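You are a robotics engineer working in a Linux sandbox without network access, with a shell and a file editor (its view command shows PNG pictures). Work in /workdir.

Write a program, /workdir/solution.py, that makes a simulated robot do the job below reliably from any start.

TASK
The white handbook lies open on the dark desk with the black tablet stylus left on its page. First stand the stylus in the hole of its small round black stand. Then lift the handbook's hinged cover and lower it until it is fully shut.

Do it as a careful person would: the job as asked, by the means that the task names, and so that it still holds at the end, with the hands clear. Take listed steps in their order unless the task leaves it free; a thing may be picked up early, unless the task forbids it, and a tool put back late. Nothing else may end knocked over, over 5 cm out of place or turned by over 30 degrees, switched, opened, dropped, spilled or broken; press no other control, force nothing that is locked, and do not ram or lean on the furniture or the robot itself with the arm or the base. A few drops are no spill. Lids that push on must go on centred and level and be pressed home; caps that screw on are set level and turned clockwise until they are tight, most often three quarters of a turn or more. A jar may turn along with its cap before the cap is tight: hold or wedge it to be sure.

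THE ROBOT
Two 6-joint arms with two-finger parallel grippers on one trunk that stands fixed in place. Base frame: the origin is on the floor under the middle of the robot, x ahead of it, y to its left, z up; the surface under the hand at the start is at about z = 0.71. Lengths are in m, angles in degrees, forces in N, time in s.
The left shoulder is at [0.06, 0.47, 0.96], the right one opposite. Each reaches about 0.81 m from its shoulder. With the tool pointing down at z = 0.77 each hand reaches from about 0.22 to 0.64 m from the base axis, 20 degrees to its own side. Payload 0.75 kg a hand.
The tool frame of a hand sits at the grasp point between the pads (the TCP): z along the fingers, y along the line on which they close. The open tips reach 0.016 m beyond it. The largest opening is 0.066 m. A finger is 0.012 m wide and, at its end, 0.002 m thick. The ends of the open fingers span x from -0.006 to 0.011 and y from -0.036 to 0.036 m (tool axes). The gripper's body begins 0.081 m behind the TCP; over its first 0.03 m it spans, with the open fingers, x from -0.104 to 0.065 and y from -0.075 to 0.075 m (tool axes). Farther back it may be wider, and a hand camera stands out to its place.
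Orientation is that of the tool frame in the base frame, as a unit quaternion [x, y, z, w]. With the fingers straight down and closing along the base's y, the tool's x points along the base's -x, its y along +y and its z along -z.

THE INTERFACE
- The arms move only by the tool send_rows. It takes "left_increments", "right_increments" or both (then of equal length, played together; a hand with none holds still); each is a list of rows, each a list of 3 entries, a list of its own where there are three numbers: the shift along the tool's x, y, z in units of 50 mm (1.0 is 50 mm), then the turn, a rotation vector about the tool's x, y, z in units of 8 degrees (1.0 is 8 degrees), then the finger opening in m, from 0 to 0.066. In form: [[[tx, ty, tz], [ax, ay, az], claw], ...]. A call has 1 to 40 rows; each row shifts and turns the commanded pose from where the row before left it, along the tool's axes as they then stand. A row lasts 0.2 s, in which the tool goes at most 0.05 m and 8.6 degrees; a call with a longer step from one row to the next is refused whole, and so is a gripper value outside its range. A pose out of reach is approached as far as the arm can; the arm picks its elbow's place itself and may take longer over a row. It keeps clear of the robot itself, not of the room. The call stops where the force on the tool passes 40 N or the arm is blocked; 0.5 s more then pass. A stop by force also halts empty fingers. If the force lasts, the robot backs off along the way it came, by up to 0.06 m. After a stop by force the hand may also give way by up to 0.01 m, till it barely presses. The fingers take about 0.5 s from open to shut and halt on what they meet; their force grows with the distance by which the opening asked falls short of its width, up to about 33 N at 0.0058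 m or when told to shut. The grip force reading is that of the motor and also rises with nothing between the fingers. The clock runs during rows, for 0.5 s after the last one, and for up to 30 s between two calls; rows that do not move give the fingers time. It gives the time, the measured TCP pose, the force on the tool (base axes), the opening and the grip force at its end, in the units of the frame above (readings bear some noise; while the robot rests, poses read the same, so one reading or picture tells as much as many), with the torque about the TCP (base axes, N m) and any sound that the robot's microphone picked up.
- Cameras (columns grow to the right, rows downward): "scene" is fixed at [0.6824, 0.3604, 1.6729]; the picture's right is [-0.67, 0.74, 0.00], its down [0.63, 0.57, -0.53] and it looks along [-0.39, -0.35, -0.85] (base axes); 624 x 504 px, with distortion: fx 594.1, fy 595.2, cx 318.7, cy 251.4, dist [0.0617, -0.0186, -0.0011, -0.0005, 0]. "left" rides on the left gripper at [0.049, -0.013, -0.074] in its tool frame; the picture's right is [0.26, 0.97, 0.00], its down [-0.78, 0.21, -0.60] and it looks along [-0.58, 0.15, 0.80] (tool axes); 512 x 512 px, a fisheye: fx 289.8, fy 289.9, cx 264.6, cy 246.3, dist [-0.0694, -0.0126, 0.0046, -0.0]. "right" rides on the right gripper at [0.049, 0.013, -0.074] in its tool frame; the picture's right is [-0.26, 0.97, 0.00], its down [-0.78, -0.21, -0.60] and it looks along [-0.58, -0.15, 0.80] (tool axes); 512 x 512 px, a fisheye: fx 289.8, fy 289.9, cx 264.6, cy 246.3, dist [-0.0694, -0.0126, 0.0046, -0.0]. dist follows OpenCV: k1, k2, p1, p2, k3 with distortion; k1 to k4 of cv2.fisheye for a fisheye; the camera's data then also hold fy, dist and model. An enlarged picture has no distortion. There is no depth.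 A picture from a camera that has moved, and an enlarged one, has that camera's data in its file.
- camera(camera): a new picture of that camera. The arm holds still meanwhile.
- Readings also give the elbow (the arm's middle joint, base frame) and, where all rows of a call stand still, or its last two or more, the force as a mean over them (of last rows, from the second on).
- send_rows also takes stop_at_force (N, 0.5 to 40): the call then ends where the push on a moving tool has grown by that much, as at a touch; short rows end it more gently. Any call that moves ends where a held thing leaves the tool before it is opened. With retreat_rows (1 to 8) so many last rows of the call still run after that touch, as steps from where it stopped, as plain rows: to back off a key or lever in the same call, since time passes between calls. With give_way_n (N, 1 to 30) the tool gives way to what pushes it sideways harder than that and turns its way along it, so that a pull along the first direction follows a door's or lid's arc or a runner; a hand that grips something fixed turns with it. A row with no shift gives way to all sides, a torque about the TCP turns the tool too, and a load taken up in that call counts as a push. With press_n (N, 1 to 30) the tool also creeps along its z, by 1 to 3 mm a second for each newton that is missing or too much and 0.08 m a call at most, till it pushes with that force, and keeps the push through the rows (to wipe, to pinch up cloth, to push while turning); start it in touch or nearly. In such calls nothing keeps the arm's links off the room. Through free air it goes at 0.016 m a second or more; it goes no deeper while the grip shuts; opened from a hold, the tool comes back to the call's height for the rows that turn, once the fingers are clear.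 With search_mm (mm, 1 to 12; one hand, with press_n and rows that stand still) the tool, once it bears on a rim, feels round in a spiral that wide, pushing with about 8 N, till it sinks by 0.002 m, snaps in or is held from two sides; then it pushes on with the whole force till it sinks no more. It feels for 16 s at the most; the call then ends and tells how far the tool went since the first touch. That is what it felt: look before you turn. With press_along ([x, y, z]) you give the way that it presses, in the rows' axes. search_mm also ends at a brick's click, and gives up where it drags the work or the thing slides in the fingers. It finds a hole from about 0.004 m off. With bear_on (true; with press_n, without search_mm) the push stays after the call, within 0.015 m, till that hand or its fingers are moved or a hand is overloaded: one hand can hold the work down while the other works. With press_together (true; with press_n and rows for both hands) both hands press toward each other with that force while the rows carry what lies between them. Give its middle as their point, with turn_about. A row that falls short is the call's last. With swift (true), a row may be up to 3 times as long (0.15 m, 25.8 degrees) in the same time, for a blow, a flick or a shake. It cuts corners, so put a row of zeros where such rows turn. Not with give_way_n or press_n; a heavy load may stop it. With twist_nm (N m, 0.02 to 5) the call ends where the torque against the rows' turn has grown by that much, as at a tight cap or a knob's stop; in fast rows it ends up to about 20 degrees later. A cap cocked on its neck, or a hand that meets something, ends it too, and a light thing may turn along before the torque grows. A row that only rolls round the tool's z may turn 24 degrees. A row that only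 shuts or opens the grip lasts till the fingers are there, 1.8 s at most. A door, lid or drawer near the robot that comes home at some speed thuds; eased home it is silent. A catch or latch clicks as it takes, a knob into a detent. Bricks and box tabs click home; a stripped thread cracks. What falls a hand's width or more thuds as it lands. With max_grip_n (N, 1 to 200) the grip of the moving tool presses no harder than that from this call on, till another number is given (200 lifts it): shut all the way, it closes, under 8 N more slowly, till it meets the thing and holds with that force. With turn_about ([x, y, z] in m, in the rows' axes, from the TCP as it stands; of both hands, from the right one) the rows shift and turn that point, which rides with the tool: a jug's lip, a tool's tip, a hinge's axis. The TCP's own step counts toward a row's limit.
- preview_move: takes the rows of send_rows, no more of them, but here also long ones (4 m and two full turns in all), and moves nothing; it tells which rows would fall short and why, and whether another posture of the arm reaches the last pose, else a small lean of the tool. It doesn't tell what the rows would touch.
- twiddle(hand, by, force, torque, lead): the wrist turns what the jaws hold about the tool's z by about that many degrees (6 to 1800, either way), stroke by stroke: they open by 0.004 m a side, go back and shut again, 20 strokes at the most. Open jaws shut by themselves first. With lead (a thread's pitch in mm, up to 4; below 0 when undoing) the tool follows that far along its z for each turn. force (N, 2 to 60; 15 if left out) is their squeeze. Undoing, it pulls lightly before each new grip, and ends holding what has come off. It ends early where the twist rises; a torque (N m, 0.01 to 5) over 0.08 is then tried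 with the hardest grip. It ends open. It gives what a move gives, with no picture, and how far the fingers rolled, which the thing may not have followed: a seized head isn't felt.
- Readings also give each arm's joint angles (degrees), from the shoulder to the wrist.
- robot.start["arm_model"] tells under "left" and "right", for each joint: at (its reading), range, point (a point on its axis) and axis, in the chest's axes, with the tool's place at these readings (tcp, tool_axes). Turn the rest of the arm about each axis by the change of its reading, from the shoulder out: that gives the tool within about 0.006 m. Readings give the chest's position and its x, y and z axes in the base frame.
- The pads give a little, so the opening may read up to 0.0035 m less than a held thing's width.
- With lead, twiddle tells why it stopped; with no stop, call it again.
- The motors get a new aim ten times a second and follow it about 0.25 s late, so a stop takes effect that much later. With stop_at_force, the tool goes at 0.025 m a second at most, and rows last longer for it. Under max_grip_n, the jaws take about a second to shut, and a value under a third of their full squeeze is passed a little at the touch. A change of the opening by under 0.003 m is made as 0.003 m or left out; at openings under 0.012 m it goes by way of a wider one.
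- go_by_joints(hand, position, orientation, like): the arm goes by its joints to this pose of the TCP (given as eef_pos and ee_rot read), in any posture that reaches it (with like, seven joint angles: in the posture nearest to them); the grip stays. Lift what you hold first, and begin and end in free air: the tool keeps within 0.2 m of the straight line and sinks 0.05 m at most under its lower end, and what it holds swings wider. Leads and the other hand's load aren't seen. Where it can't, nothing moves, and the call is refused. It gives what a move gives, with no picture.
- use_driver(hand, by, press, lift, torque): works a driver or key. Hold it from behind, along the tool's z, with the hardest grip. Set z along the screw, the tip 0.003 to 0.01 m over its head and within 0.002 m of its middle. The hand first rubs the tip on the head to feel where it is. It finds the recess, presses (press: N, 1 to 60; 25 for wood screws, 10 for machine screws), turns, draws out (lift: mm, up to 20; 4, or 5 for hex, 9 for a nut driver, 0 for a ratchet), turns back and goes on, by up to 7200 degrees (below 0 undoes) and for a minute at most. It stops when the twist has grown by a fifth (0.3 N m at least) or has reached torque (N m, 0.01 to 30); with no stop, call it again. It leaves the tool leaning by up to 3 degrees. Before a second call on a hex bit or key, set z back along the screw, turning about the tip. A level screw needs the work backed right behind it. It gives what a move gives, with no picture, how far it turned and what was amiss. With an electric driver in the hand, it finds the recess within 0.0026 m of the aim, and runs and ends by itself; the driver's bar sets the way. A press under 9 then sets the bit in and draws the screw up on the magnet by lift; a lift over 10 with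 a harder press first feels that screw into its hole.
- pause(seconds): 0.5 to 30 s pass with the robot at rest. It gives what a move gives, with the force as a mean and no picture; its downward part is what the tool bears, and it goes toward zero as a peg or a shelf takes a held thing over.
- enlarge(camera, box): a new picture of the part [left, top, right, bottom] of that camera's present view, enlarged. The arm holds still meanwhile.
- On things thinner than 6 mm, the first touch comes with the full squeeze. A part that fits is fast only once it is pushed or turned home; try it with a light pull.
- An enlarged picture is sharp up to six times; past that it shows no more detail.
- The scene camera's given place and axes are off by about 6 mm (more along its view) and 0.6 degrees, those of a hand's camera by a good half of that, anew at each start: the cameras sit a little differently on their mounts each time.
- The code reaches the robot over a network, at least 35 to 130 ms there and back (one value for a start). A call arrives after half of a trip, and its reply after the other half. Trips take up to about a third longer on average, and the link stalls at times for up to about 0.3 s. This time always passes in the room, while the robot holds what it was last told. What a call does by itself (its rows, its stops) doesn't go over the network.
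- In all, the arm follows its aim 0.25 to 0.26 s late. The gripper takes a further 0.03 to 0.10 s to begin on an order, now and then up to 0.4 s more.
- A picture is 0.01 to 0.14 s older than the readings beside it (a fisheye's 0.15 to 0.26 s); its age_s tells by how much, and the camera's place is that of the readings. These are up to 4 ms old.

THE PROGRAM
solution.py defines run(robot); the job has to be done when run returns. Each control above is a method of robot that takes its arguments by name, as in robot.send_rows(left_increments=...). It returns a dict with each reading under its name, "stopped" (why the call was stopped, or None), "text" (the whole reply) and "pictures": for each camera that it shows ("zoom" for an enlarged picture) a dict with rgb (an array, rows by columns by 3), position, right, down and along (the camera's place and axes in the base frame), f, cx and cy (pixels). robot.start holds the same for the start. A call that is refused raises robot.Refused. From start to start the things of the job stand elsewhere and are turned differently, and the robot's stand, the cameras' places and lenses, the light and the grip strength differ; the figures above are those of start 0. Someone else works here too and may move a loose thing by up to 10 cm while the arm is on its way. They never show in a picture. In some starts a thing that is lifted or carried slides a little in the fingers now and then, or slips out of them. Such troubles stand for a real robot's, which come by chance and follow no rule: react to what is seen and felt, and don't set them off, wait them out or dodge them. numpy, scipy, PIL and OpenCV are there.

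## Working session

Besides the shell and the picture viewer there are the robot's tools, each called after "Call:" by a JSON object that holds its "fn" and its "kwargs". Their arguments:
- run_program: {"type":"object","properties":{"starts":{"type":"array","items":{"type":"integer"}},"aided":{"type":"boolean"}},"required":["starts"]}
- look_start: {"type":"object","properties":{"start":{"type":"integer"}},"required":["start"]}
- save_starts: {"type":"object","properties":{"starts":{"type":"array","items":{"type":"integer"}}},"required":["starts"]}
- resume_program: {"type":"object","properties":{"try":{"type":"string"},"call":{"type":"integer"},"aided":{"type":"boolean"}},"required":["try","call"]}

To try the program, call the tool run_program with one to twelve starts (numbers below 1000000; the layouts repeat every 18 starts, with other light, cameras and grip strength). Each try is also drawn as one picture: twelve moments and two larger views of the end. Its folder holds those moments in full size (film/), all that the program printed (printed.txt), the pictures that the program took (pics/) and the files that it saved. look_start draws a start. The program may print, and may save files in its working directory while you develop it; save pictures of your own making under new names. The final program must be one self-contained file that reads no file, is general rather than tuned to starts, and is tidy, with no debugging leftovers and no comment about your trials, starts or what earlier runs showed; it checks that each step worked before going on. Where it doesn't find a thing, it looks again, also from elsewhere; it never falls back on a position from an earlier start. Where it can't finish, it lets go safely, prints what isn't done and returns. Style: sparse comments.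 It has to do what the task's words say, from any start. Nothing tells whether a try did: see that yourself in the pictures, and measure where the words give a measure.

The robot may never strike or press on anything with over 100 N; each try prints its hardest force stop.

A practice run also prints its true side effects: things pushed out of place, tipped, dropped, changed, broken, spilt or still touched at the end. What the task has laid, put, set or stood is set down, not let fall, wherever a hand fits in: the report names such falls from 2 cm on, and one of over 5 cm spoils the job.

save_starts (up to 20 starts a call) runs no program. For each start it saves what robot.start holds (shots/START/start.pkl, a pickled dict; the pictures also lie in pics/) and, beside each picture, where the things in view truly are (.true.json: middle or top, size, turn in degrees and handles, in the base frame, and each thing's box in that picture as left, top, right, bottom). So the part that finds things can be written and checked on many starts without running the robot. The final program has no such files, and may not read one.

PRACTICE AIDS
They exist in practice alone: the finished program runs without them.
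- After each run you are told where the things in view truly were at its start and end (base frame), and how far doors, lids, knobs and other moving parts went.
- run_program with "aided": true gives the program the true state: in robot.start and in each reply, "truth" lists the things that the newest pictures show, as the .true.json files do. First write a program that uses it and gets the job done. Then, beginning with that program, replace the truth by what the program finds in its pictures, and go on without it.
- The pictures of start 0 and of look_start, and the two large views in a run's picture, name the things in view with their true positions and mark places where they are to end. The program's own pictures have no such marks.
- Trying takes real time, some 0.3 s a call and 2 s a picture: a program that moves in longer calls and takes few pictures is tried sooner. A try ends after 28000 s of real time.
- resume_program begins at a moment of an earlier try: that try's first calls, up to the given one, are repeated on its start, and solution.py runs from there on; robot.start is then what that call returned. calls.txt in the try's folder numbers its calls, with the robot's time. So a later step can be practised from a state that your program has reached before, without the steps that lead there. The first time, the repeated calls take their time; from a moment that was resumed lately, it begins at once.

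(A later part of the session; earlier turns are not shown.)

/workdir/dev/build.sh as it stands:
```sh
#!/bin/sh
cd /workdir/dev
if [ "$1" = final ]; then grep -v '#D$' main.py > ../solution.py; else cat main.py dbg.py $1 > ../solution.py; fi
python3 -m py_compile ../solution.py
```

Call:
{"fn": "run_program", "kwargs": {"starts": [207,124,122,113], "aided": true}}

```text
start 207: the program ran to its end; ended at 250 s after 184 calls; force stops 0; side effects: none; picture: runs/032_start207/film.png
truly, at the start (base frame, m): stylus middle [0.294, -0.038, 0.73], turned -90.0 degrees; pen stand middle [0.243, -0.171, 0.723], turned -89.0 degrees; handbook cover middle [0.34, 0.219, 0.744], turned to 170.0 degrees (shut 0.0, open 170.0); handbook middle [0.34, 0.0, 0.717], turned -90.0 degrees; low c piano key middle [0.526, -0.122, 0.734], turned to -0.0 degrees (shut 0.0, open 4.0); low d piano key middle [0.525, -0.145, 0.734], turned to -0.0 degrees (shut 0.0, open 4.0); low e piano key middle [0.533, -0.167, 0.734], turned to -0.0 degrees (shut 0.0, open 4.0); low c sharp piano key middle [0.548, -0.131, 0.739], turned to -0.0 degrees (shut 0.0, open 4.0); low d sharp piano key middle [0.551, -0.152, 0.739], turned to -0.0 degrees (shut 0.0, open 4.0); low f piano key middle [0.535, -0.185, 0.734], turned to -0.0 degrees (shut 0.0, open 4.0); low g piano key middle [0.534, -0.208, 0.734], turned to -0.0 degrees (shut 0.0, open 4.0); low f sharp piano key middle [0.557, -0.194, 0.739], turned to -0.0 degrees (shut 0.0, open 4.0); low a piano key middle [0.537, -0.23, 0.734], turned to -0.0 degrees (shut 0.0, open 4.0); low g sharp piano key middle [0.56, -0.215, 0.739], turned to -0.0 degrees (shut 0.0, open 4.0); low b piano key middle [0.545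, -0.252, 0.734], turned to -0.0 degrees (shut 0.0, open 4.0); low a sharp piano key middle [0.563, -0.237, 0.739], turned to -0.0 degrees (shut 0.0, open 4.0)
truly, at the end (base frame, m): stylus middle [0.239, -0.164, 0.79], turned -142.0 degrees; pen stand middle [0.241, -0.169, 0.723], turned -88.0 degrees; handbook cover middle [0.34, -0.001, 0.725], turned to -0.0 degrees (shut 0.0, open 170.0); felt cleaning block middle [0.51, 0.2, 0.726], turned -78.0 degrees; test button middle [0.532, 0.335, 0.746], slid to -0.0 (shut 0.0, open 0.002); low a piano key middle [0.537, -0.23, 0.734], turned to -0.0 degrees (shut 0.0, open 4.0); low g piano key middle [0.534, -0.208, 0.734], turned to -0.0 degrees (shut 0.0, open 4.0); low b piano key middle [0.545, -0.252, 0.734], turned to -0.0 degrees (shut 0.0, open 4.0); high c piano key middle [0.548, -0.27, 0.734], turned to -0.0 degrees (shut 0.0, open 4.0); low f piano key middle [0.535, -0.185, 0.734], turned to -0.0 degrees (shut 0.0, open 4.0); high d piano key middle [0.546, -0.293, 0.734], turned to -0.0 degrees (shut 0.0, open 4.0); low e piano key middle [0.533, -0.167, 0.734], turned to -0.0 degrees (shut 0.0, open 4.0); low d piano key middle [0.525, -0.145, 0.734], turned to -0.0 degrees (shut 0.0, open 4.0); low a sharp piano key middle [0.563, -0.237, 0.739], turned to -0.0 degrees (shut 0.0, open 4.0); low g sharp piano key middle [0.56, -0.215, 0.739], turned to -0.0 degrees (shut 0.0, open 4.0); low f sharp piano key middle [0.557, -0.194, 0.739], turned to -0.0 degrees (shut 0.0, open 4.0)
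truly, parts that move: handbook cover turns from 0 (shut) to 170 (open) degrees: 170 at the start, -0 to 170 on the way, -0 at the end; low c piano key turns from 0 (shut) to 4 (open) degrees: -0 at the start, -0 to -0 on the way, -0 at the end; low d piano key turns from 0 (shut) to 4 (open) degrees: -0 at the start, -0 to -0 on the way, -0 at the end; low e piano key turns from 0 (shut) to 4 (open) degrees: -0 at the start, -0 to -0 on the way, -0 at the end; low c sharp piano key turns from 0 (shut) to 4 (open) degrees: -0 at the start, -0 to -0 on the way, -0 at the end; low d sharp piano key turns from 0 (shut) to 4 (open) degrees: -0 at the start, -0 to -0 on the way, -0 at the end; low f piano key turns from 0 (shut) to 4 (open) degrees: -0 at the start, -0 to -0 on the way, -0 at the end; low g piano key turns from 0 (shut) to 4 (open) degrees: -0 at the start, -0 to -0 on the way, -0 at the end
NOTE 205.4 heard thud

start 124: the program ran to its end; ended at 248 s after 184 calls; force stops 0; side effects: none; picture: runs/032_start124/film.png
truly, at the start (base frame, m): stylus middle [0.344, -0.038, 0.73], turned -90.0 degrees; pen stand middle [0.431, -0.332, 0.723], turned -155.0 degrees; handbook cover middle [0.39, 0.219, 0.744], turned to 170.0 degrees (shut 0.0, open 170.0); handbook middle [0.39, 0.0, 0.717], turned -90.0 degrees; low d piano key middle [0.575, -0.145, 0.734], turned to -0.0 degrees (shut 0.0, open 4.0); low c piano key middle [0.576, -0.122, 0.734], turned to -0.0 degrees (shut 0.0, open 4.0); low e piano key middle [0.583, -0.167, 0.734], turned to -0.0 degrees (shut 0.0, open 4.0); low f piano key middle [0.585, -0.185, 0.734], turned to -0.0 degrees (shut 0.0, open 4.0); low c sharp piano key middle [0.598, -0.131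, 0.739], turned to -0.0 degrees (shut 0.0, open 4.0); low g piano key middle [0.584, -0.208, 0.734], turned to -0.0 degrees (shut 0.0, open 4.0); low d sharp piano key middle [0.601, -0.152, 0.739], turned to -0.0 degrees (shut 0.0, open 4.0); felt cleaning block middle [0.56, 0.2, 0.726], turned -78.0 degrees; low a piano key middle [0.587, -0.23, 0.734], turned to -0.0 degrees (shut 0.0, open 4.0); low f sharp piano key middle [0.607, -0.194, 0.739], turned to -0.0 degrees (shut 0.0, open 4.0); low g sharp piano key middle [0.61, -0.215, 0.739], turned to -0.0 degrees (shut 0.0, open 4.0); low b piano key middle [0.595, -0.252, 0.734], turned to -0.0 degrees (shut 0.0, open 4.0)
truly, at the end (base frame, m): stylus middle [0.428, -0.331, 0.79], turned -147.0 degrees; pen stand middle [0.432, -0.333, 0.723], turned -155.0 degrees; handbook cover middle [0.39, -0.001, 0.725], turned to -0.0 degrees (shut 0.0, open 170.0); felt cleaning block middle [0.56, 0.2, 0.726], turned -78.0 degrees; test button middle [0.582, 0.335, 0.746], slid to -0.0 (shut 0.0, open 0.002); handbook middle [0.39, 0.0, 0.717], turned -90.0 degrees; low a piano key middle [0.587, -0.23, 0.734], turned to -0.0 degrees (shut 0.0, open 4.0); low g piano key middle [0.584, -0.208, 0.734], turned to -0.0 degrees (shut 0.0, open 4.0); low b piano key middle [0.595, -0.252, 0.734], turned to -0.0 degrees (shut 0.0, open 4.0); low f piano key middle [0.585, -0.185, 0.734], turned to -0.0 degrees (shut 0.0, open 4.0); high c piano key middle [0.598, -0.27, 0.734], turned to -0.0 degrees (shut 0.0, open 4.0); low e piano key middle [0.583, -0.167, 0.734], turned to -0.0 degrees (shut 0.0, open 4.0); high d piano key middle [0.596, -0.293, 0.734], turned to -0.0 degrees (shut 0.0, open 4.0); low d piano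 key middle [0.575, -0.145, 0.734], turned to -0.0 degrees (shut 0.0, open 4.0); low g sharp piano key middle [0.61, -0.215, 0.739], turned to -0.0 degrees (shut 0.0, open 4.0); low a sharp piano key middle [0.613, -0.237, 0.739], turned to -0.0 degrees (shut 0.0, open 4.0)
truly, parts that move: handbook cover turns from 0 (shut) to 170 (open) degrees: 170 at the start, -0 to 170 on the way, -0 at the end; low d piano key turns from 0 (shut) to 4 (open) degrees: -0 at the start, -0 to -0 on the way, -0 at the end; low c piano key turns from 0 (shut) to 4 (open) degrees: -0 at the start, -0 to -0 on the way, -0 at the end; low e piano key turns from 0 (shut) to 4 (open) degrees: -0 at the start, -0 to -0 on the way, -0 at the end; low f piano key turns from 0 (shut) to 4 (open) degrees: -0 at the start, -0 to -0 on the way, -0 at the end; low c sharp piano key turns from 0 (shut) to 4 (open) degrees: -0 at the start, -0 to -0 on the way, -0 at the end; low g piano key turns from 0 (shut) to 4 (open) degrees: -0 at the start, -0 to -0 on the way, -0 at the end; low d sharp piano key turns from 0 (shut) to 4 (open) degrees: -0 at the start, -0 to -0 on the way, -0 at the end
NOTE 204.2 heard thud

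start 122: the program ran to its end; ended at 253 s after 192 calls; force stops 0; side effects: none; picture: runs/032_start122/film.png
truly, at the start (base frame, m): stylus middle [0.344, -0.038, 0.73], turned -90.0 degrees; pen stand middle [0.387, -0.25, 0.723], turned -37.0 degrees; handbook cover middle [0.39, 0.219, 0.744], turned to 170.0 degrees (shut 0.0, open 170.0); handbook middle [0.39, 0.0, 0.717], turned -90.0 degrees; low d piano key middle [0.575, -0.145, 0.734], turned to -0.0 degrees (shut 0.0, open 4.0); low c piano key middle [0.576, -0.122, 0.734], turned to -0.0 degrees (shut 0.0, open 4.0); felt cleaning block middle [0.56, 0.2, 0.726], turned -78.0 degrees; low e piano key middle [0.583, -0.167, 0.734], turned to -0.0 degrees (shut 0.0, open 4.0); low f piano key middle [0.585, -0.185, 0.734], turned to -0.0 degrees (shut 0.0, open 4.0); low g piano key middle [0.584, -0.208, 0.734], turned to -0.0 degrees (shut 0.0, open 4.0); low c sharp piano key middle [0.598, -0.131, 0.739], turned to -0.0 degrees (shut 0.0, open 4.0); low d sharp piano key middle [0.601, -0.152, 0.739], turned to -0.0 degrees (shut 0.0, open 4.0); low a piano key middle [0.587, -0.23, 0.734], turned to -0.0 degrees (shut 0.0, open 4.0); low f sharp piano key middle [0.607, -0.194, 0.739], turned to -0.0 degrees (shut 0.0, open 4.0); low g sharp piano key middle [0.61, -0.215, 0.739], turned to -0.0 degrees (shut 0.0, open 4.0); low b piano key middle [0.595, -0.252, 0.734], turned to -0.0 degrees (shut 0.0, open 4.0)
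truly, at the end (base frame, m): stylus middle [0.385, -0.247, 0.79], turned -156.0 degrees; pen stand middle [0.388, -0.249, 0.723], turned -37.0 degrees; handbook cover middle [0.39, -0.001, 0.725], turned to -0.0 degrees (shut 0.0, open 170.0); felt cleaning block middle [0.56, 0.2, 0.726], turned -78.0 degrees; test button middle [0.582, 0.335, 0.746], slid to -0.0 (shut 0.0, open 0.002); low g piano key middle [0.584, -0.208, 0.734], turned to -0.0 degrees (shut 0.0, open 4.0); handbook middle [0.39, 0.0, 0.717], turned -90.0 degrees; low a piano key middle [0.587, -0.23, 0.734], turned to -0.0 degrees (shut 0.0, open 4.0); low f piano key middle [0.585, -0.185, 0.734], turned to -0.0 degrees (shut 0.0, open 4.0); low b piano key middle [0.595, -0.252, 0.734], turned to -0.0 degrees (shut 0.0, open 4.0); low e piano key middle [0.583, -0.167, 0.734], turned to -0.0 degrees (shut 0.0, open 4.0); cord tester middle [0.6, 0.335, 0.726], turned -90.0 degrees; low d piano key middle [0.575, -0.145, 0.734], turned to -0.0 degrees (shut 0.0, open 4.0); high c piano key middle [0.598, -0.27, 0.734], turned to -0.0 degrees (shut 0.0, open 4.0); high d piano key middle [0.596, -0.293, 0.734], turned to -0.0 degrees (shut 0.0, open 4.0); low g sharp piano key middle [0.61, -0.215, 0.739], turned to -0.0 degrees (shut 0.0, open 4.0)
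truly, parts that move: handbook cover turns from 0 (shut) to 170 (open) degrees: 170 at the start, -0 to 170 on the way, -0 at the end; low d piano key turns from 0 (shut) to 4 (open) degrees: -0 at the start, -0 to -0 on the way, -0 at the end; low c piano key turns from 0 (shut) to 4 (open) degrees: -0 at the start, -0 to -0 on the way, -0 at the end; low e piano key turns from 0 (shut) to 4 (open) degrees: -0 at the start, -0 to -0 on the way, -0 at the end; low f piano key turns from 0 (shut) to 4 (open) degrees: -0 at the start, -0 to -0 on the way, -0 at the end; low g piano key turns from 0 (shut) to 4 (open) degrees: -0 at the start, -0 to -0 on the way, -0 at the end; low c sharp piano key turns from 0 (shut) to 4 (open) degrees: -0 at the start, -0 to -0 on the way, -0 at the end; low d sharp piano key turns from 0 (shut) to 4 (open) degrees: -0 at the start, -0 to -0 on the way, -0 at the end
NOTE 204.5 heard thud

start 113: the program ran to its end; ended at 250 s after 189 calls; force stops 0; side effects: none; picture: runs/032_start113/film.png
truly, at the start (base frame, m): stylus middle [0.344, -0.037, 0.73], turned -90.0 degrees; pen stand middle [0.466, -0.202, 0.723], turned -152.0 degrees; handbook cover middle [0.39, 0.219, 0.744], turned to 170.0 degrees (shut 0.0, open 170.0); handbook middle [0.39, 0.0, 0.717], turned -90.0 degrees; felt cleaning block middle [0.56, 0.2, 0.726], turned -78.0 degrees
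truly, at the end (base frame, m): stylus middle [0.466, -0.207, 0.79], turned -173.0 degrees; pen stand middle [0.465, -0.201, 0.723], turned -151.0 degrees; handbook cover middle [0.39, -0.001, 0.725], turned to -0.0 degrees (shut 0.0, open 170.0); felt cleaning block middle [0.56, 0.2, 0.726], turned -78.0 degrees; test button middle [0.582, 0.335, 0.746], slid to -0.0 (shut 0.0, open 0.002); low a piano key middle [0.587, -0.23, 0.734], turned to -0.0 degrees (shut 0.0, open 4.0); low g piano key middle [0.584, -0.208, 0.734], turned to -0.0 degrees (shut 0.0, open 4.0); low b piano key middle [0.595, -0.251, 0.734], turned to -0.0 degrees (shut 0.0, open 4.0); low f piano key middle [0.585, -0.185, 0.734], turned to -0.0 degrees (shut 0.0, open 4.0); high c piano key middle [0.598, -0.27, 0.734], turned to -0.0 degrees (shut 0.0, open 4.0); handbook middle [0.39, 0.0, 0.717], turned -90.0 degrees; low e piano key middle [0.583, -0.167, 0.734], turned to -0.0 degrees (shut 0.0, open 4.0); high d piano key middle [0.596, -0.293, 0.734], turned to -0.0 degrees (shut 0.0, open 4.0); low d piano key middle [0.575, -0.145, 0.734], turned to -0.0 degrees (shut 0.0, open 4.0); low g sharp piano key middle [0.61, -0.215, 0.739], turned to -0.0 degrees (shut 0.0, open 4.0); low a sharp piano key middle [0.614, -0.236, 0.739], turned to -0.0 degrees (shut 0.0, open 4.0)
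truly, parts that move: handbook cover turns from 0 (shut) to 170 (open) degrees: 170 at the start, -0 to 170 on the way, -0 at the end; test button slides from 0 (shut) to 2 (open) mm: -0 at the start, -0 to -0 on the way, -0 at the end; ctrl key slides from 0 (shut) to 2 (open) mm: -0 at the start, -0 to -0 on the way, -0 at the end; low c piano key turns from 0 (shut) to 4 (open) degrees: -0 at the start, -0 to -0 on the way, -0 at the end; shift key slides from 0 (shut) to 2 (open) mm: -0 at the start, -0 to -0 on the way, -0 at the end; caps key slides from 0 (shut) to 2 (open) mm: -0 at the start, -0 to -0 on the way, -0 at the end; low d piano key turns from 0 (shut) to 4 (open) degrees: -0 at the start, -0 to -0 on the way, -0 at the end; low c sharp piano key turns from 0 (shut) to 4 (open) degrees: -0 at the start, -0 to -0 on the way, -0 at the end
```

```bash
cd /workdir; for r in 207 124 122 113; do echo == $r; grep -a -E "^lower|NOTE|pressed|BAD" runs/032_start$r/log.txt | tail -12 | cut -c1-150; done; grep -a -E "localise|match" runs/032_start207/log.txt | cut -c1-150 | head -70
```

```text
== 207
lower 17 [ 0.6  0.  -0.6] t=194.9 handbook cover [[0.34, 0.005, 0.762], 19.4]
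lower 10 [-0.3  0.1  0.3] t=196.7 handbook cover [[0.34, 0.002, 0.75], 13.2]
lower 6 [-0.4 -0.9 -0.1] t=198.4 handbook cover [[0.34, 0.001, 0.745], 10.0]
lower 3.5 [ 0.1  0.4 -0.8] t=200.0 handbook cover [[0.34, 0.0, 0.739], 7.4]
lower 2 [ 0.2 -1.5  0.5] t=201.6 handbook cover [[0.34, -0.001, 0.736], 5.3]
lower 1 [0.3 0.3 1.5] t=203.0 handbook cover [[0.34, -0.001, 0.731], 3.1]
lower 0.4 [-0.3  0.2  0.2] t=204.2 handbook cover [[0.34, -0.001, 0.729], 1.9]
NOTE 205.4 heard thud
lower 0.2 [0.1 0.1 1.7] t=205.4 handbook cover [[0.34, -0.001, 0.725], -0.0]
lower 0.2 [-0.4  0.3 -0.7] t=210.5 handbook cover [[0.34, -0.001, 0.725], -0.0]
lower 0.4 [ 0.  -1.3 -0.7] t=213.2 handbook cover [[0.34, -0.001, 0.725], -0.0]
pressed [ 0.7  0.4 -0.4] t=228.1 handbook cover [[0.34, -0.001, 0.725], -0.0]
== 124
lower 17 [ 0.   1.  -0.1] t=194.2 handbook cover [[0.39, 0.005, 0.762], 19.3]
lower 10 [-0.3  0.1  0. ] t=195.7 handbook cover [[0.39, 0.002, 0.751], 13.5]
lower 6 [ 1.1 -0.1  0.9] t=197.4 handbook cover [[0.39, 0.001, 0.744], 9.9]
lower 3.5 [-1.1 -0.8 -1.1] t=198.8 handbook cover [[0.39, 0.0, 0.74], 7.7]
lower 2 [-0.2 -0.6  0.2] t=200.2 handbook cover [[0.39, -0.001, 0.735], 5.2]
lower 1 [0.2 0.3 0.6] t=201.6 handbook cover [[0.39, -0.001, 0.731], 2.9]
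lower 0.4 [ 0.3 -0.2  0.2] t=202.8 handbook cover [[0.39, -0.001, 0.728], 1.6]
NOTE 204.2 heard thud
lower 0.2 [-0.4 -0.2  1.4] t=204.2 handbook cover [[0.39, -0.001, 0.725], -0.0]
lower 0.2 [-0.   0.6  0.9] t=209.3 handbook cover [[0.39, -0.001, 0.725], -0.0]
lower 0.4 [ 0.3  0.1 -0.5] t=212.0 handbook cover [[0.39, -0.001, 0.725], -0.0]
pressed [2.3 1.  1.9] t=226.6 handbook cover [[0.39, -0.001, 0.725], -0.0]
== 122
lower 17 [ 0.3 -0.2  1.3] t=189.7 handbook cover [[0.39, 0.005, 0.761], 18.7]
lower 10 [ 0.4 -1.1 -0.4] t=191.1 handbook cover [[0.39, 0.002, 0.75], 13.1]
lower 6 [-0.9  1.5 -0.5] t=192.9 handbook cover [[0.39, 0.0, 0.743], 9.2]
lower 3.5 [-0.6 -0.5 -0.2] t=194.4 handbook cover [[0.39, 0.0, 0.738], 6.8]
lower 2 [-0.1  0.3  1.1] t=195.8 handbook cover [[0.39, -0.001, 0.733], 4.1]
lower 1 [0.  0.4 1.1] t=201.0 handbook cover [[0.39, -0.001, 0.73], 2.3]
lower 0.4 [-0.9  0.3 -0.1] t=203.3 handbook cover [[0.39, -0.001, 0.727], 0.9]
NOTE 204.5 heard thud
lower 0.2 [-0.4  0.7  0.2] t=209.1 handbook cover [[0.39, -0.001, 0.725], -0.0]
lower 0.2 [ 0.9 -1.   0. ] t=210.5 handbook cover [[0.39, -0.001, 0.725], -0.0]
lower 0.4 [-0.8 -1.6  0.8] t=212.1 handbook cover [[0.39, -0.001, 0.725], -0.0]
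pressed [1.7 0.  2. ] t=227.2 handbook cover [[0.39, -0.001, 0.725], -0.0]
== 113
lower 24 [-0.5  1.8  0.1] t=189.3 handbook cover [[0.39, 0.009, 0.773], 25.3]
lower 17 [ 0.6 -1.1  0.9] t=190.7 handbook cover [[0.39, 0.005, 0.762], 19.6]
lower 10 [-0.5 -0.4 -0.4] t=192.0 handbook cover [[0.39, 0.002, 0.751], 13.6]
lower 6 [ 0.6 -0.3  0.7] t=195.7 handbook cover [[0.39, 0.0, 0.744], 9.9]
lower 3.5 [-1.3 -1.  -0.5] t=198.2 handbook cover [[0.39, 0.0, 0.74], 7.8]
lower 2 [ 0.6 -0.2 -0.2] t=199.5 handbook cover [[0.39, -0.001, 0.736], 5.4]
lower 1 [-1.  -0.5  1.4] t=200.9 handbook cover [[0.39, -0.001, 0.731], 3.2]
lower 0.4 [0.9 1.1 0.9] t=204.2 handbook cover [[0.39, -0.001, 0.728], 1.4]
lower 0.2 [ 0.8 -0.3  1.2] t=210.7 handbook cover [[0.39, -0.001, 0.725], -0.0]
lower 0.2 [ 1.   0.8 -0.6] t=213.2 handbook cover [[0.39, -0.001, 0.725], -0.0]
lower 0.4 [-0.5  0.4  0.7] t=214.8 handbook cover [[0.39, -0.001, 0.725], -0.0]
pressed [0.6 1.7 0.9] t=228.8 handbook cover [[0.39, -0.001, 0.725], -0.0]
[3]      match [14.2  2.7 -1.3] [0.5 1.2 1.3] [ 0  7  0 22 19  9] 6
[4]      match [14.2  2.7 -1.3] [0.5 1.2 1.3] [ 0  7  0 22 19  9] 6
   localise left [51, 47] err [12.3  4.3 -2.1] [0.5 1.2 1.3] 
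[6]      match [ 6.2  2.7 -5.5] [-2.6 -5.5  1.5] [17 23 17  1  0  0] 3
[7]      match [ 6.2  2.7 -5.5] [-2.6 -5.5  1.5] [17 23 17  1  0  0] 3
   localise right [55, 51] err [13.5  0.8 -0.1] [-2.6 -5.5  1.5] 
[12]      match [-3.7  2.9  4. ] [2.5 0.3 3. ] [20  0 11  0 14  0] 3
[13]      match [4.8 7.8 0.2] [-0.2 -4.5  3.8] [20  0 11  0 15  0] 2
   localise right [42, 40] err [10.   9.5  3. ] [ 0.1 -5.3  4.3] 
[20]      match [-7.9 -3.4  2.7] [-0.3  3.6  1.3] [ 0 16  0 22  3  0] 17
[21]      match [-5.4 -3.3  3.2] [ 0.9 -0.5  5.6] [ 0 17  0 21  1  0] 15
   localise right [24, 20] err [-6.6  9.5 10.5] [ 0.7 -0.4  5.7] 
[24]      match [ 4.2  0.6 -0. ] [ 0.6  0.6 -0.9] [14 20 18  5  9  0] 5
[25]      match [14.4  2.  -4.4] [1.2 1.2 0.5] [15 24 18  5  9  0] 0
   localise left [61, 67] err [13.2  3.8 -5.9] [1.2 1.2 0.5] 
[30]      match [1.9 0.4 2.1] [-0.   0.4 -0. ] [15 23 18  5  9  0] 1
[31]      match [13.3  1.3 -6.1] [1.3 1.  0.5] [13 23 18  4  9  0] 4
   localise left [69, 59] err [14.6  4.2 -3.9] [1.2 1.7 0.5] 
[35]      match [-0.1 -1.1  0.3] [-0.5  0.7  0.1] [22 21 20  3 11  0] 5
[36]      match [13.8  0.1 -2.7] [0.9 2.  0.7] [23 21 19  2 11  0] 6
   localise left [72, 66] err [13.8  2.6 -3.3] [0.8 2.4 0.6] 
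[39]      match [ 4.9 -5.4  4.7] [-2.7 -1.   0.1] [24 24 22 12  0  0] 0
[40]      match [19.5 -4.1  3.3] [-2.   1.2  0.6] [21 24 20 12  0  0] 5
   localise left [82, 68] err [19.6 -5.   4.8] [-2.   1.4  0.6] 
[41]      match [-0.3  0.5 -0.3] [-0.   0.1  0.1] [21 22 22 15  5  0] 7
   localise left [78] err [19.3 -4.5  4.4] [-2.   1.5  0.7] 
[42]      match [ 1.6 -2.5  1.4] [-0.5 -1.3  1. ] [22 21 21 23 23 17] 10
[43]      match [21.4 -5.8  5. ] [-2.5  0.2  1.7] [22 19 19 23 24 17] 13
   localise left [117, 107] err [22.9 -6.6  7.3] [-2.5  0.2  1.7] 
[44]      match [-0.  -0.7 -0.9] [ 0.3 -0.1  0.3] [20 21  4 19 20 22] 16
   localise left [90] err [23.3 -6.7  6.2] [-2.2  0.1  2. ] 
[45]      match [ -3.1  -0.2 -16.7] [-4.2 -0.9 -1.1] [12  1 20  1 19 23] 1
[46]      match [-5.5  3.7 -7.1] [-3.6 -1.1  4.7] [12  1 20  1 19 22] 2
   localise right [75, 69] err [-7.9  4.  -8.8] [-3.6 -1.1  4.7] 
[47]      match [-2.   1.8 -1.3] [0.2 0.7 0.6] [10  0 24 14 13 20] 4
   localise right [77] err [-11.2   6.5 -10.5] [-3.4 -0.4  5.4] 
[48]      match [ 2.4  2.  -1.1] [-0.5 -2.5 -3. ] [ 2  8  0 19 23 24] 3
[49]      match [-4.4  6.9 -9.3] [-3.9 -2.7  2.3] [ 2  8  0 19 24 23] 3
   localise right [73, 69] err [ -3.9   5.5 -10. ] [-4.  -2.8  2.3] 
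[50]      match [ 0.2 -0.2 -1.8] [-0.3 -0.1 -0.2] [ 0  9  0 22 22 22] 5
   localise right [70] err [ -3.4   4.8 -12. ] [-4.3 -2.8  2.1] 
[51]      match [0.7 0.  0.4] [-0.  -0.1  0.3] [23 23  4 21 22 20] 11
   localise left [102] err [24.4 -6.4  6.7] [-2.2  0.   2.3] 
[53]      match [-2.4  0.8 -3.6] [3.3 1.2 0. ] [ 9 19 14 17 16  8] 45
[54]      match [14.2 -0.3 -3.2] [1.  2.  0.8] [ 9 17 16 21 16  7] 42
   localise left [38, 40] err [12.5  1.1 -4.7] [1.  2.  0.8] 
```

```bash
cd /workdir; sh dev/build.sh final; cp solution.py dev/final_033.py; wc -l solution.py; grep -n "print\|#" solution.py; python3 -m pyflakes solution.py 2>&1 | head
```

```text
1268 solution.py
21:# Distances from the nib, and the radii there.
207:# An outline has one row for each point: the point, the way along the edge, the way to its bright side.
785:        # How high the gripper would pass over the desk with the stylus in its stand.
837:# The cover's angle and the distance from the hinge at which a fingertip bears it.
998:        # On the dark desk the height is less certain, so the fingers go a little lower.
1181:        printed = (face < 0.6 * np.percentile(np.nan_to_num(face), 90)).mean()
1184:        return "shut" if spine > 0.5 and page.min() > 0.4 and printed > 0.35 else "unclear"
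1204:        # The open book is the only landmark, so the errors at both ends of each way are taken beforehand.
1267:        print(f"Not done: {undone} ({trouble}).")
python3.13: No module named pyflakes
```

Call:
{"fn": "run_program", "kwargs": {"starts": [300,301,302,303,304,305,306,307,308,309,310,311]}}

```text
start 300: the program ran to its end; ended at 264 s after 187 calls; force stops 0; side effects: none; picture: runs/033_start300/film.png
truly, at the start (base frame, m): stylus middle [0.344, -0.038, 0.73], turned -90.0 degrees; pen stand middle [0.458, -0.342, 0.723], turned -170.0 degrees; handbook cover middle [0.39, 0.219, 0.744], turned to 170.0 degrees (shut 0.0, open 170.0); handbook middle [0.39, 0.0, 0.717], turned -90.0 degrees; felt cleaning block middle [0.56, 0.2, 0.726], turned -78.0 degrees; test button middle [0.582, 0.335, 0.746], slid to -0.0 (shut 0.0, open 0.002)
truly, at the end (base frame, m): stylus middle [0.454, -0.344, 0.79], turned 172.0 degrees; pen stand middle [0.458, -0.341, 0.723], turned -170.0 degrees; handbook cover middle [0.39, -0.002, 0.725], turned to -0.0 degrees (shut 0.0, open 170.0); felt cleaning block middle [0.56, 0.2, 0.726], turned -78.0 degrees; test button middle [0.582, 0.335, 0.746], slid to -0.0 (shut 0.0, open 0.002); low a piano key middle [0.587, -0.23, 0.734], turned to -0.0 degrees (shut 0.0, open 4.0); low g piano key middle [0.584, -0.208, 0.734], turned to -0.0 degrees (shut 0.0, open 4.0); handbook middle [0.39, -0.001, 0.717], turned -90.0 degrees; low b piano key middle [0.595, -0.252, 0.734], turned to -0.0 degrees (shut 0.0, open 4.0); high c piano key middle [0.598, -0.27, 0.734], turned to -0.0 degrees (shut 0.0, open 4.0); high d piano key middle [0.596, -0.293, 0.734], turned to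 -0.0 degrees (shut 0.0, open 4.0); low f piano key middle [0.585, -0.185, 0.734], turned to -0.0 degrees (shut 0.0, open 4.0); low e piano key middle [0.583, -0.167, 0.734], turned to -0.0 degrees (shut 0.0, open 4.0); low d piano key middle [0.575, -0.145, 0.734], turned to -0.0 degrees (shut 0.0, open 4.0); high e piano key middle [0.604, -0.315, 0.734], turned to -0.0 degrees (shut 0.0, open 4.0); low a sharp piano key middle [0.613, -0.237, 0.739], turned to -0.0 degrees (shut 0.0, open 4.0)
truly, parts that move: handbook cover turns from 0 (shut) to 170 (open) degrees: 170 at the start, -0 to 170 on the way, -0 at the end; test button slides from 0 (shut) to 2 (open) mm: -0 at the start, -0 to -0 on the way, -0 at the end; ctrl key slides from 0 (shut) to 2 (open) mm: -0 at the start, -0 to -0 on the way, -0 at the end; low c piano key turns from 0 (shut) to 4 (open) degrees: -0 at the start, -0 to -0 on the way, -0 at the end; shift key slides from 0 (shut) to 2 (open) mm: -0 at the start, -0 to -0 on the way, -0 at the end; caps key slides from 0 (shut) to 2 (open) mm: -0 at the start, -0 to -0 on the way, -0 at the end; low d piano key turns from 0 (shut) to 4 (open) degrees: -0 at the start, -0 to -0 on the way, -0 at the end; low c sharp piano key turns from 0 (shut) to 4 (open) degrees: -0 at the start, -0 to -0 on the way, -0 at the end

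start 301: the program ran to its end; ended at 266 s after 191 calls; force stops 0; side effects: none; picture: runs/033_start301/film.png
truly, at the start (base frame, m): stylus middle [0.344, 0.013, 0.73], turned -90.0 degrees; pen stand middle [0.293, -0.149, 0.723], turned -121.0 degrees; handbook cover middle [0.39, 0.269, 0.744], turned to 170.0 degrees (shut 0.0, open 170.0); felt cleaning block middle [0.56, 0.25, 0.726], turned -78.0 degrees; handbook middle [0.39, 0.05, 0.717], turned -90.0 degrees; test button middle [0.582, 0.385, 0.746], slid to -0.0 (shut 0.0, open 0.002)
truly, at the end (base frame, m): stylus middle [0.293, -0.155, 0.79], turned -153.0 degrees; pen stand middle [0.29, -0.149, 0.723], turned -119.0 degrees; handbook cover middle [0.39, 0.049, 0.725], turned to -0.0 degrees (shut 0.0, open 170.0); handbook middle [0.39, 0.05, 0.717], turned -90.0 degrees; felt cleaning block middle [0.56, 0.25, 0.726], turned -78.0 degrees; test button middle [0.582, 0.385, 0.746], slid to -0.0 (shut 0.0, open 0.002); low a piano key middle [0.587, -0.18, 0.734], turned to -0.0 degrees (shut 0.0, open 4.0); high d piano key middle [0.596, -0.243, 0.734], turned to -0.0 degrees (shut 0.0, open 4.0); low b piano key middle [0.595, -0.201, 0.734], turned to -0.0 degrees (shut 0.0, open 4.0); high c piano key middle [0.598, -0.22, 0.734], turned to -0.0 degrees (shut 0.0, open 4.0); low g piano key middle [0.584, -0.158, 0.734], turned to -0.0 degrees (shut 0.0, open 4.0); high e piano key middle [0.604, -0.265, 0.734], turned to -0.0 degrees (shut 0.0, open 4.0); low f piano key middle [0.585, -0.135, 0.734], turned to -0.0 degrees (shut 0.0, open 4.0); high f piano key middle [0.607, -0.283, 0.734], turned to -0.0 degrees (shut 0.0, open 4.0); high g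 piano key middle [0.606, -0.307, 0.734], turned to -0.0 degrees (shut 0.0, open 4.0); low a sharp piano key middle [0.614, -0.186, 0.739], turned to -0.0 degrees (shut 0.0, open 4.0)
truly, parts that move: handbook cover turns from 0 (shut) to 170 (open) degrees: 170 at the start, -0 to 170 on the way, -0 at the end; test button slides from 0 (shut) to 2 (open) mm: -0 at the start, -0 to -0 on the way, -0 at the end; ctrl key slides from 0 (shut) to 2 (open) mm: -0 at the start, -0 to -0 on the way, -0 at the end; low c piano key turns from 0 (shut) to 4 (open) degrees: -0 at the start, -0 to -0 on the way, -0 at the end; fn key slides from 0 (shut) to 2 (open) mm: -0 at the start, -0 to -0 on the way, -0 at the end; shift key slides from 0 (shut) to 2 (open) mm: -0 at the start, -0 to -0 on the way, -0 at the end; low d piano key turns from 0 (shut) to 4 (open) degrees: -0 at the start, -0 to -0 on the way, -0 at the end; caps key slides from 0 (shut) to 2 (open) mm: -0 at the start, -0 to -0 on the way, -0 at the end

start 302: the program ran to its end; ended at 253 s after 188 calls; force stops 0; side effects: none; picture: runs/033_start302/film.png
truly, at the start (base frame, m): stylus middle [0.344, -0.037, 0.73], turned -90.0 degrees; pen stand middle [0.387, -0.25, 0.723], turned -37.0 degrees; handbook cover middle [0.39, 0.219, 0.744], turned to 170.0 degrees (shut 0.0, open 170.0); handbook middle [0.39, 0.0, 0.717], turned -90.0 degrees; felt cleaning block middle [0.56, 0.2, 0.726], turned -78.0 degrees; test button middle [0.582, 0.335, 0.746], slid to -0.0 (shut 0.0, open 0.002)
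truly, at the end (base frame, m): stylus middle [0.388, -0.253, 0.79], turned -165.0 degrees; pen stand middle [0.387, -0.25, 0.723], turned -36.0 degrees; handbook cover middle [0.39, -0.001, 0.725], turned to -0.0 degrees (shut 0.0, open 170.0); felt cleaning block middle [0.56, 0.2, 0.726], turned -78.0 degrees; test button middle [0.582, 0.335, 0.746], slid to -0.0 (shut 0.0, open 0.002); handbook middle [0.39, 0.0, 0.717], turned -90.0 degrees; low g piano key middle [0.584, -0.208, 0.734], turned to -0.0 degrees (shut 0.0, open 4.0); low a piano key middle [0.587, -0.23, 0.734], turned to -0.0 degrees (shut 0.0, open 4.0); low f piano key middle [0.585, -0.185, 0.734], turned to -0.0 degrees (shut 0.0, open 4.0); low d piano key middle [0.575, -0.145, 0.734], turned to -0.0 degrees (shut 0.0, open 4.0); low e piano key middle [0.583, -0.167, 0.734], turned to -0.0 degrees (shut 0.0, open 4.0); low b piano key middle [0.595, -0.251, 0.734], turned to -0.0 degrees (shut 0.0, open 4.0); high c piano key middle [0.598, -0.27, 0.734], turned to -0.0 degrees (shut 0.0, open 4.0); high d piano key middle [0.596, -0.293, 0.734], turned to -0.0 degrees (shut 0.0, open 4.0); cord tester middle [0.6, 0.335, 0.726], turned -90.0 degrees; low c piano key middle [0.576, -0.122, 0.734], turned to -0.0 degrees (shut 0.0, open 4.0)
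truly, parts that move: handbook cover turns from 0 (shut) to 170 (open) degrees: 170 at the start, -0 to 170 on the way, -0 at the end; test button slides from 0 (shut) to 2 (open) mm: -0 at the start, -0 to -0 on the way, -0 at the end; ctrl key slides from 0 (shut) to 2 (open) mm: -0 at the start, -0 to -0 on the way, -0 at the end; low c piano key turns from 0 (shut) to 4 (open) degrees: -0 at the start, -0 to -0 on the way, -0 at the end; shift key slides from 0 (shut) to 2 (open) mm: -0 at the start, -0 to -0 on the way, -0 at the end; low d piano key turns from 0 (shut) to 4 (open) degrees: -0 at the start, -0 to -0 on the way, -0 at the end; caps key slides from 0 (shut) to 2 (open) mm: -0 at the start, -0 to -0 on the way, -0 at the end; low c sharp piano key turns from 0 (shut) to 4 (open) degrees: -0 at the start, -0 to -0 on the way, -0 at the end

start 303: the program ran to its end; ended at 236 s after 177 calls; force stops 0; side effects: none; picture: runs/033_start303/film.png
truly, at the start (base frame, m): stylus middle [0.294, -0.087, 0.73], turned -90.0 degrees; pen stand middle [0.389, -0.239, 0.723], turned -158.0 degrees; handbook cover middle [0.34, 0.169, 0.744], turned to 170.0 degrees (shut 0.0, open 170.0); low d piano key middle [0.525, -0.195, 0.734], turned to -0.0 degrees (shut 0.0, open 4.0); low c piano key middle [0.526, -0.172, 0.734], turned to -0.0 degrees (shut 0.0, open 4.0); handbook middle [0.34, -0.05, 0.717], turned -90.0 degrees; low e piano key middle [0.533, -0.217, 0.734], turned to -0.0 degrees (shut 0.0, open 4.0); low f piano key middle [0.535, -0.235, 0.734], turned to -0.0 degrees (shut 0.0, open 4.0); low g piano key middle [0.534, -0.258, 0.734], turned to -0.0 degrees (shut 0.0, open 4.0); low c sharp piano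 key middle [0.548, -0.181, 0.739], turned to -0.0 degrees (shut 0.0, open 4.0); low d sharp piano key middle [0.551, -0.202, 0.739], turned to -0.0 degrees (shut 0.0, open 4.0); felt cleaning block middle [0.51, 0.15, 0.726], turned -78.0 degrees; low a piano key middle [0.537, -0.28, 0.734], turned to -0.0 degrees (shut 0.0, open 4.0); low f sharp piano key middle [0.557, -0.244, 0.739], turned to -0.0 degrees (shut 0.0, open 4.0); low g sharp piano key middle [0.56, -0.265, 0.739], turned to -0.0 degrees (shut 0.0, open 4.0); low b piano key middle [0.545, -0.301, 0.734], turned to -0.0 degrees (shut 0.0, open 4.0)
truly, at the end (base frame, m): stylus middle [0.386, -0.243, 0.79], turned -174.0 degrees; pen stand middle [0.39, -0.239, 0.723], turned -158.0 degrees; handbook cover middle [0.34, -0.052, 0.725], turned to -0.0 degrees (shut 0.0, open 170.0); test button middle [0.532, 0.285, 0.746], slid to -0.0 (shut 0.0, open 0.002); felt cleaning block middle [0.51, 0.15, 0.726], turned -78.0 degrees; low d piano key middle [0.525, -0.195, 0.734], turned to -0.0 degrees (shut 0.0, open 4.0); low g piano key middle [0.534, -0.258, 0.734], turned to -0.0 degrees (shut 0.0, open 4.0); low e piano key middle [0.533, -0.217, 0.734], turned to -0.0 degrees (shut 0.0, open 4.0); low f piano key middle [0.535, -0.235, 0.734], turned to -0.0 degrees (shut 0.0, open 4.0); cord tester middle [0.55, 0.285, 0.726], turned -90.0 degrees; low a piano key middle [0.537, -0.28, 0.734], turned to -0.0 degrees (shut 0.0, open 4.0); low c piano key middle [0.526, -0.172, 0.734], turned to -0.0 degrees (shut 0.0, open 4.0); low d sharp piano key middle [0.551, -0.202, 0.739], turned to -0.0 degrees (shut 0.0, open 4.0); low b piano key middle [0.545, -0.301, 0.734], turned to -0.0 degrees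 (shut 0.0, open 4.0); low f sharp piano key middle [0.557, -0.244, 0.739], turned to -0.0 degrees (shut 0.0, open 4.0); handbook middle [0.34, -0.051, 0.717], turned -90.0 degrees
truly, parts that move: handbook cover turns from 0 (shut) to 170 (open) degrees: 170 at the start, -0 to 170 on the way, -0 at the end; low d piano key turns from 0 (shut) to 4 (open) degrees: -0 at the start, -0 to -0 on the way, -0 at the end; low c piano key turns from 0 (shut) to 4 (open) degrees: -0 at the start, -0 to -0 on the way, -0 at the end; low e piano key turns from 0 (shut) to 4 (open) degrees: -0 at the start, -0 to -0 on the way, -0 at the end; low f piano key turns from 0 (shut) to 4 (open) degrees: -0 at the start, -0 to -0 on the way, -0 at the end; low g piano key turns from 0 (shut) to 4 (open) degrees: -0 at the start, -0 to -0 on the way, -0 at the end; low c sharp piano key turns from 0 (shut) to 4 (open) degrees: -0 at the start, -0 to -0 on the way, -0 at the end; low d sharp piano key turns from 0 (shut) to 4 (open) degrees: -0 at the start, -0 to -0 on the way, -0 at the end

start 304: the program ran to its end; ended at 277 s after 203 calls; force stops 0; side effects: none; picture: runs/033_start304/film.png
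truly, at the start (base frame, m): stylus middle [0.344, -0.037, 0.73], turned -90.0 degrees; pen stand middle [0.431, -0.332, 0.723], turned -155.0 degrees; handbook cover middle [0.39, 0.219, 0.744], turned to 170.0 degrees (shut 0.0, open 170.0); handbook middle [0.39, 0.0, 0.717], turned -90.0 degrees; low d piano key middle [0.575, -0.145, 0.734], turned to -0.0 degrees (shut 0.0, open 4.0); low c piano key middle [0.576, -0.122, 0.734], turned to -0.0 degrees (shut 0.0, open 4.0); low e piano key middle [0.583, -0.167, 0.734], turned to -0.0 degrees (shut 0.0, open 4.0); low f piano key middle [0.585, -0.185, 0.734], turned to -0.0 degrees (shut 0.0, open 4.0); low c sharp piano key middle [0.598, -0.131, 0.739], turned to -0.0 degrees (shut 0.0, open 4.0); low g piano key middle [0.584, -0.208, 0.734], turned to -0.0 degrees (shut 0.0, open 4.0); low d sharp piano key middle [0.601, -0.152, 0.739], turned to -0.0 degrees (shut 0.0, open 4.0); low a piano key middle [0.587, -0.23, 0.734], turned to -0.0 degrees (shut 0.0, open 4.0); low f sharp piano key middle [0.607, -0.194, 0.739], turned to -0.0 degrees (shut 0.0, open 4.0); low g sharp piano key middle [0.61, -0.215, 0.739], turned to -0.0 degrees (shut 0.0, open 4.0); low b piano key middle [0.595, -0.251, 0.734], turned to -0.0 degrees (shut 0.0, open 4.0); low a sharp piano key middle [0.614, -0.236, 0.739], turned to -0.0 degrees (shut 0.0, open 4.0)
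truly, at the end (base frame, m): stylus middle [0.428, -0.336, 0.79], turned -173.0 degrees; pen stand middle [0.431, -0.331, 0.723], turned -155.0 degrees; handbook cover middle [0.39, -0.001, 0.725], turned to -0.0 degrees (shut 0.0, open 170.0); felt cleaning block middle [0.56, 0.2, 0.726], turned -78.0 degrees; test button middle [0.582, 0.335, 0.746], slid to -0.0 (shut 0.0, open 0.002); low g piano key middle [0.584, -0.208, 0.734], turned to -0.0 degrees (shut 0.0, open 4.0); low a piano key middle [0.587, -0.23, 0.734], turned to -0.0 degrees (shut 0.0, open 4.0); low f piano key middle [0.585, -0.185, 0.734], turned to -0.0 degrees (shut 0.0, open 4.0); low d piano key middle [0.575, -0.145, 0.734], turned to -0.0 degrees (shut 0.0, open 4.0); low e piano key middle [0.583, -0.167, 0.734], turned to -0.0 degrees (shut 0.0, open 4.0); low b piano key middle [0.595, -0.251, 0.734], turned to -0.0 degrees (shut 0.0, open 4.0); high c piano key middle [0.598, -0.27, 0.734], turned to -0.0 degrees (shut 0.0, open 4.0); handbook middle [0.39, 0.0, 0.717], turned -90.0 degrees; high d piano key middle [0.596, -0.293, 0.734], turned to -0.0 degrees (shut 0.0, open 4.0); low c piano key middle [0.576, -0.122, 0.734], turned to -0.0 degrees (shut 0.0, open 4.0); low f sharp piano key middle [0.607, -0.194, 0.739], turned to -0.0 degrees (shut 0.0, open 4.0)
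truly, parts that move: handbook cover turns from 0 (shut) to 170 (open) degrees: 170 at the start, -0 to 170 on the way, -0 at the end; low d piano key turns from 0 (shut) to 4 (open) degrees: -0 at the start, -0 to -0 on the way, -0 at the end; low c piano key turns from 0 (shut) to 4 (open) degrees: -0 at the start, -0 to -0 on the way, -0 at the end; low e piano key turns from 0 (shut) to 4 (open) degrees: -0 at the start, -0 to -0 on the way, -0 at the end; low f piano key turns from 0 (shut) to 4 (open) degrees: -0 at the start, -0 to -0 on the way, -0 at the end; low c sharp piano key turns from 0 (shut) to 4 (open) degrees: -0 at the start, -0 to -0 on the way, -0 at the end; low g piano key turns from 0 (shut) to 4 (open) degrees: -0 at the start, -0 to -0 on the way, -0 at the end; low d sharp piano key turns from 0 (shut) to 4 (open) degrees: -0 at the start, -0 to -0 on the way, -0 at the end

start 305: the program ran to its end; ended at 292 s after 217 calls; force stops 0; side effects: none; picture: runs/033_start305/film.png
truly, at the start (base frame, m): stylus middle [0.344, 0.012, 0.73], turned -90.0 degrees; pen stand middle [0.381, -0.272, 0.723], turned 160.0 degrees; handbook cover middle [0.39, 0.269, 0.744], turned to 170.0 degrees (shut 0.0, open 170.0); handbook middle [0.39, 0.05, 0.717], turned -90.0 degrees; felt cleaning block middle [0.56, 0.25, 0.726], turned -78.0 degrees
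truly, at the end (base frame, m): stylus middle [0.382, -0.279, 0.79], turned -167.0 degrees; pen stand middle [0.382, -0.271, 0.723], turned 159.0 degrees; handbook cover middle [0.39, 0.049, 0.725], turned to -0.0 degrees (shut 0.0, open 170.0); handbook middle [0.39, 0.05, 0.717], turned -90.0 degrees; felt cleaning block middle [0.56, 0.25, 0.726], turned -78.0 degrees; test button middle [0.582, 0.385, 0.746], slid to -0.0 (shut 0.0, open 0.002); low a piano key middle [0.587, -0.18, 0.734], turned to -0.0 degrees (shut 0.0, open 4.0); high d piano key middle [0.596, -0.243, 0.734], turned to -0.0 degrees (shut 0.0, open 4.0); low g piano key middle [0.584, -0.158, 0.734], turned to -0.0 degrees (shut 0.0, open 4.0); low b piano key middle [0.595, -0.202, 0.734], turned to -0.0 degrees (shut 0.0, open 4.0); high c piano key middle [0.598, -0.22, 0.734], turned to -0.0 degrees (shut 0.0, open 4.0); high e piano key middle [0.604, -0.265, 0.734], turned to -0.0 degrees (shut 0.0, open 4.0); low f piano key middle [0.585, -0.135, 0.734], turned to -0.0 degrees (shut 0.0, open 4.0); high f piano key middle [0.607, -0.283, 0.734], turned to -0.0 degrees (shut 0.0, open 4.0); low e piano key middle [0.583, -0.117, 0.734], turned to -0.0 degrees (shut 0.0, open 4.0); high g piano key middle [0.605, -0.307, 0.734], turned to -0.0 degrees (shut 0.0, open 4.0)
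truly, parts that move: handbook cover turns from 0 (shut) to 170 (open) degrees: 170 at the start, -0 to 170 on the way, -0 at the end; test button slides from 0 (shut) to 2 (open) mm: -0 at the start, -0 to -0 on the way, -0 at the end; ctrl key slides from 0 (shut) to 2 (open) mm: -0 at the start, -0 to -0 on the way, -0 at the end; low c piano key turns from 0 (shut) to 4 (open) degrees: -0 at the start, -0 to -0 on the way, -0 at the end; fn key slides from 0 (shut) to 2 (open) mm: -0 at the start, -0 to -0 on the way, -0 at the end; shift key slides from 0 (shut) to 2 (open) mm: -0 at the start, -0 to -0 on the way, -0 at the end; low d piano key turns from 0 (shut) to 4 (open) degrees: -0 at the start, -0 to -0 on the way, -0 at the end; caps key slides from 0 (shut) to 2 (open) mm: -0 at the start, -0 to -0 on the way, -0 at the end

start 306: the program ran to its end; ended at 245 s after 180 calls; force stops 0; side effects: none; picture: runs/033_start306/film.png
truly, at the start (base frame, m): stylus middle [0.344, -0.038, 0.73], turned -90.0 degrees; pen stand middle [0.491, -0.262, 0.723], turned -70.0 degrees; handbook cover middle [0.39, 0.219, 0.744], turned to 170.0 degrees (shut 0.0, open 170.0); handbook middle [0.39, 0.0, 0.717], turned -90.0 degrees; low d piano key middle [0.575, -0.145, 0.734], turned to -0.0 degrees (shut 0.0, open 4.0); low c piano key middle [0.576, -0.122, 0.734], turned to -0.0 degrees (shut 0.0, open 4.0); low e piano key middle [0.583, -0.167, 0.734], turned to -0.0 degrees (shut 0.0, open 4.0); low f piano key middle [0.585, -0.185, 0.734], turned to -0.0 degrees (shut 0.0, open 4.0); low g piano key middle [0.584, -0.208, 0.734], turned to -0.0 degrees (shut 0.0, open 4.0); low c sharp piano key middle [0.598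, -0.131, 0.739], turned to -0.0 degrees (shut 0.0, open 4.0); low d sharp piano key middle [0.601, -0.152, 0.739], turned to -0.0 degrees (shut 0.0, open 4.0); low a piano key middle [0.587, -0.23, 0.734], turned to -0.0 degrees (shut 0.0, open 4.0); low f sharp piano key middle [0.607, -0.194, 0.739], turned to -0.0 degrees (shut 0.0, open 4.0); low g sharp piano key middle [0.61, -0.215, 0.739], turned to -0.0 degrees (shut 0.0, open 4.0); low b piano key middle [0.595, -0.252, 0.734], turned to -0.0 degrees (shut 0.0, open 4.0); low a sharp piano key middle [0.613, -0.237, 0.739], turned to -0.0 degrees (shut 0.0, open 4.0)
truly, at the end (base frame, m): stylus middle [0.49, -0.267, 0.79], turned -152.0 degrees; pen stand middle [0.49, -0.261, 0.723], turned -71.0 degrees; handbook cover middle [0.39, -0.001, 0.725], turned to -0.0 degrees (shut 0.0, open 170.0); felt cleaning block middle [0.56, 0.2, 0.726], turned -78.0 degrees; low a piano key middle [0.587, -0.23, 0.734], turned to -0.0 degrees (shut 0.0, open 4.0); low g piano key middle [0.584, -0.208, 0.734], turned to -0.0 degrees (shut 0.0, open 4.0); low b piano key middle [0.595, -0.252, 0.734], turned to -0.0 degrees (shut 0.0, open 4.0); high c piano key middle [0.598, -0.27, 0.734], turned to -0.0 degrees (shut 0.0, open 4.0); high d piano key middle [0.596, -0.293, 0.734], turned to -0.0 degrees (shut 0.0, open 4.0); low f piano key middle [0.585, -0.185, 0.734], turned to -0.0 degrees (shut 0.0, open 4.0); handbook middle [0.39, 0.0, 0.717], turned -90.0 degrees; low e piano key middle [0.583, -0.167, 0.734], turned to -0.0 degrees (shut 0.0, open 4.0); low d piano key middle [0.575, -0.145, 0.734], turned to -0.0 degrees (shut 0.0, open 4.0); high e piano key middle [0.604, -0.315, 0.734], turned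 to -0.0 degrees (shut 0.0, open 4.0); low a sharp piano key middle [0.613, -0.237, 0.739], turned to -0.0 degrees (shut 0.0, open 4.0); low g sharp piano key middle [0.61, -0.215, 0.739], turned to -0.0 degrees (shut 0.0, open 4.0)
truly, parts that move: handbook cover turns from 0 (shut) to 170 (open) degrees: 170 at the start, -0 to 170 on the way, -0 at the end; low d piano key turns from 0 (shut) to 4 (open) degrees: -0 at the start, -0 to -0 on the way, -0 at the end; low c piano key turns from 0 (shut) to 4 (open) degrees: -0 at the start, -0 to -0 on the way, -0 at the end; low e piano key turns from 0 (shut) to 4 (open) degrees: -0 at the start, -0 to -0 on the way, -0 at the end; low f piano key turns from 0 (shut) to 4 (open) degrees: -0 at the start, -0 to -0 on the way, -0 at the end; low g piano key turns from 0 (shut) to 4 (open) degrees: -0 at the start, -0 to -0 on the way, -0 at the end; low c sharp piano key turns from 0 (shut) to 4 (open) degrees: -0 at the start, -0 to -0 on the way, -0 at the end; low d sharp piano key turns from 0 (shut) to 4 (open) degrees: -0 at the start, -0 to -0 on the way, -0 at the end

start 307: the program ran to its end; ended at 263 s after 189 calls; force stops 0; side effects: none; picture: runs/033_start307/film.png
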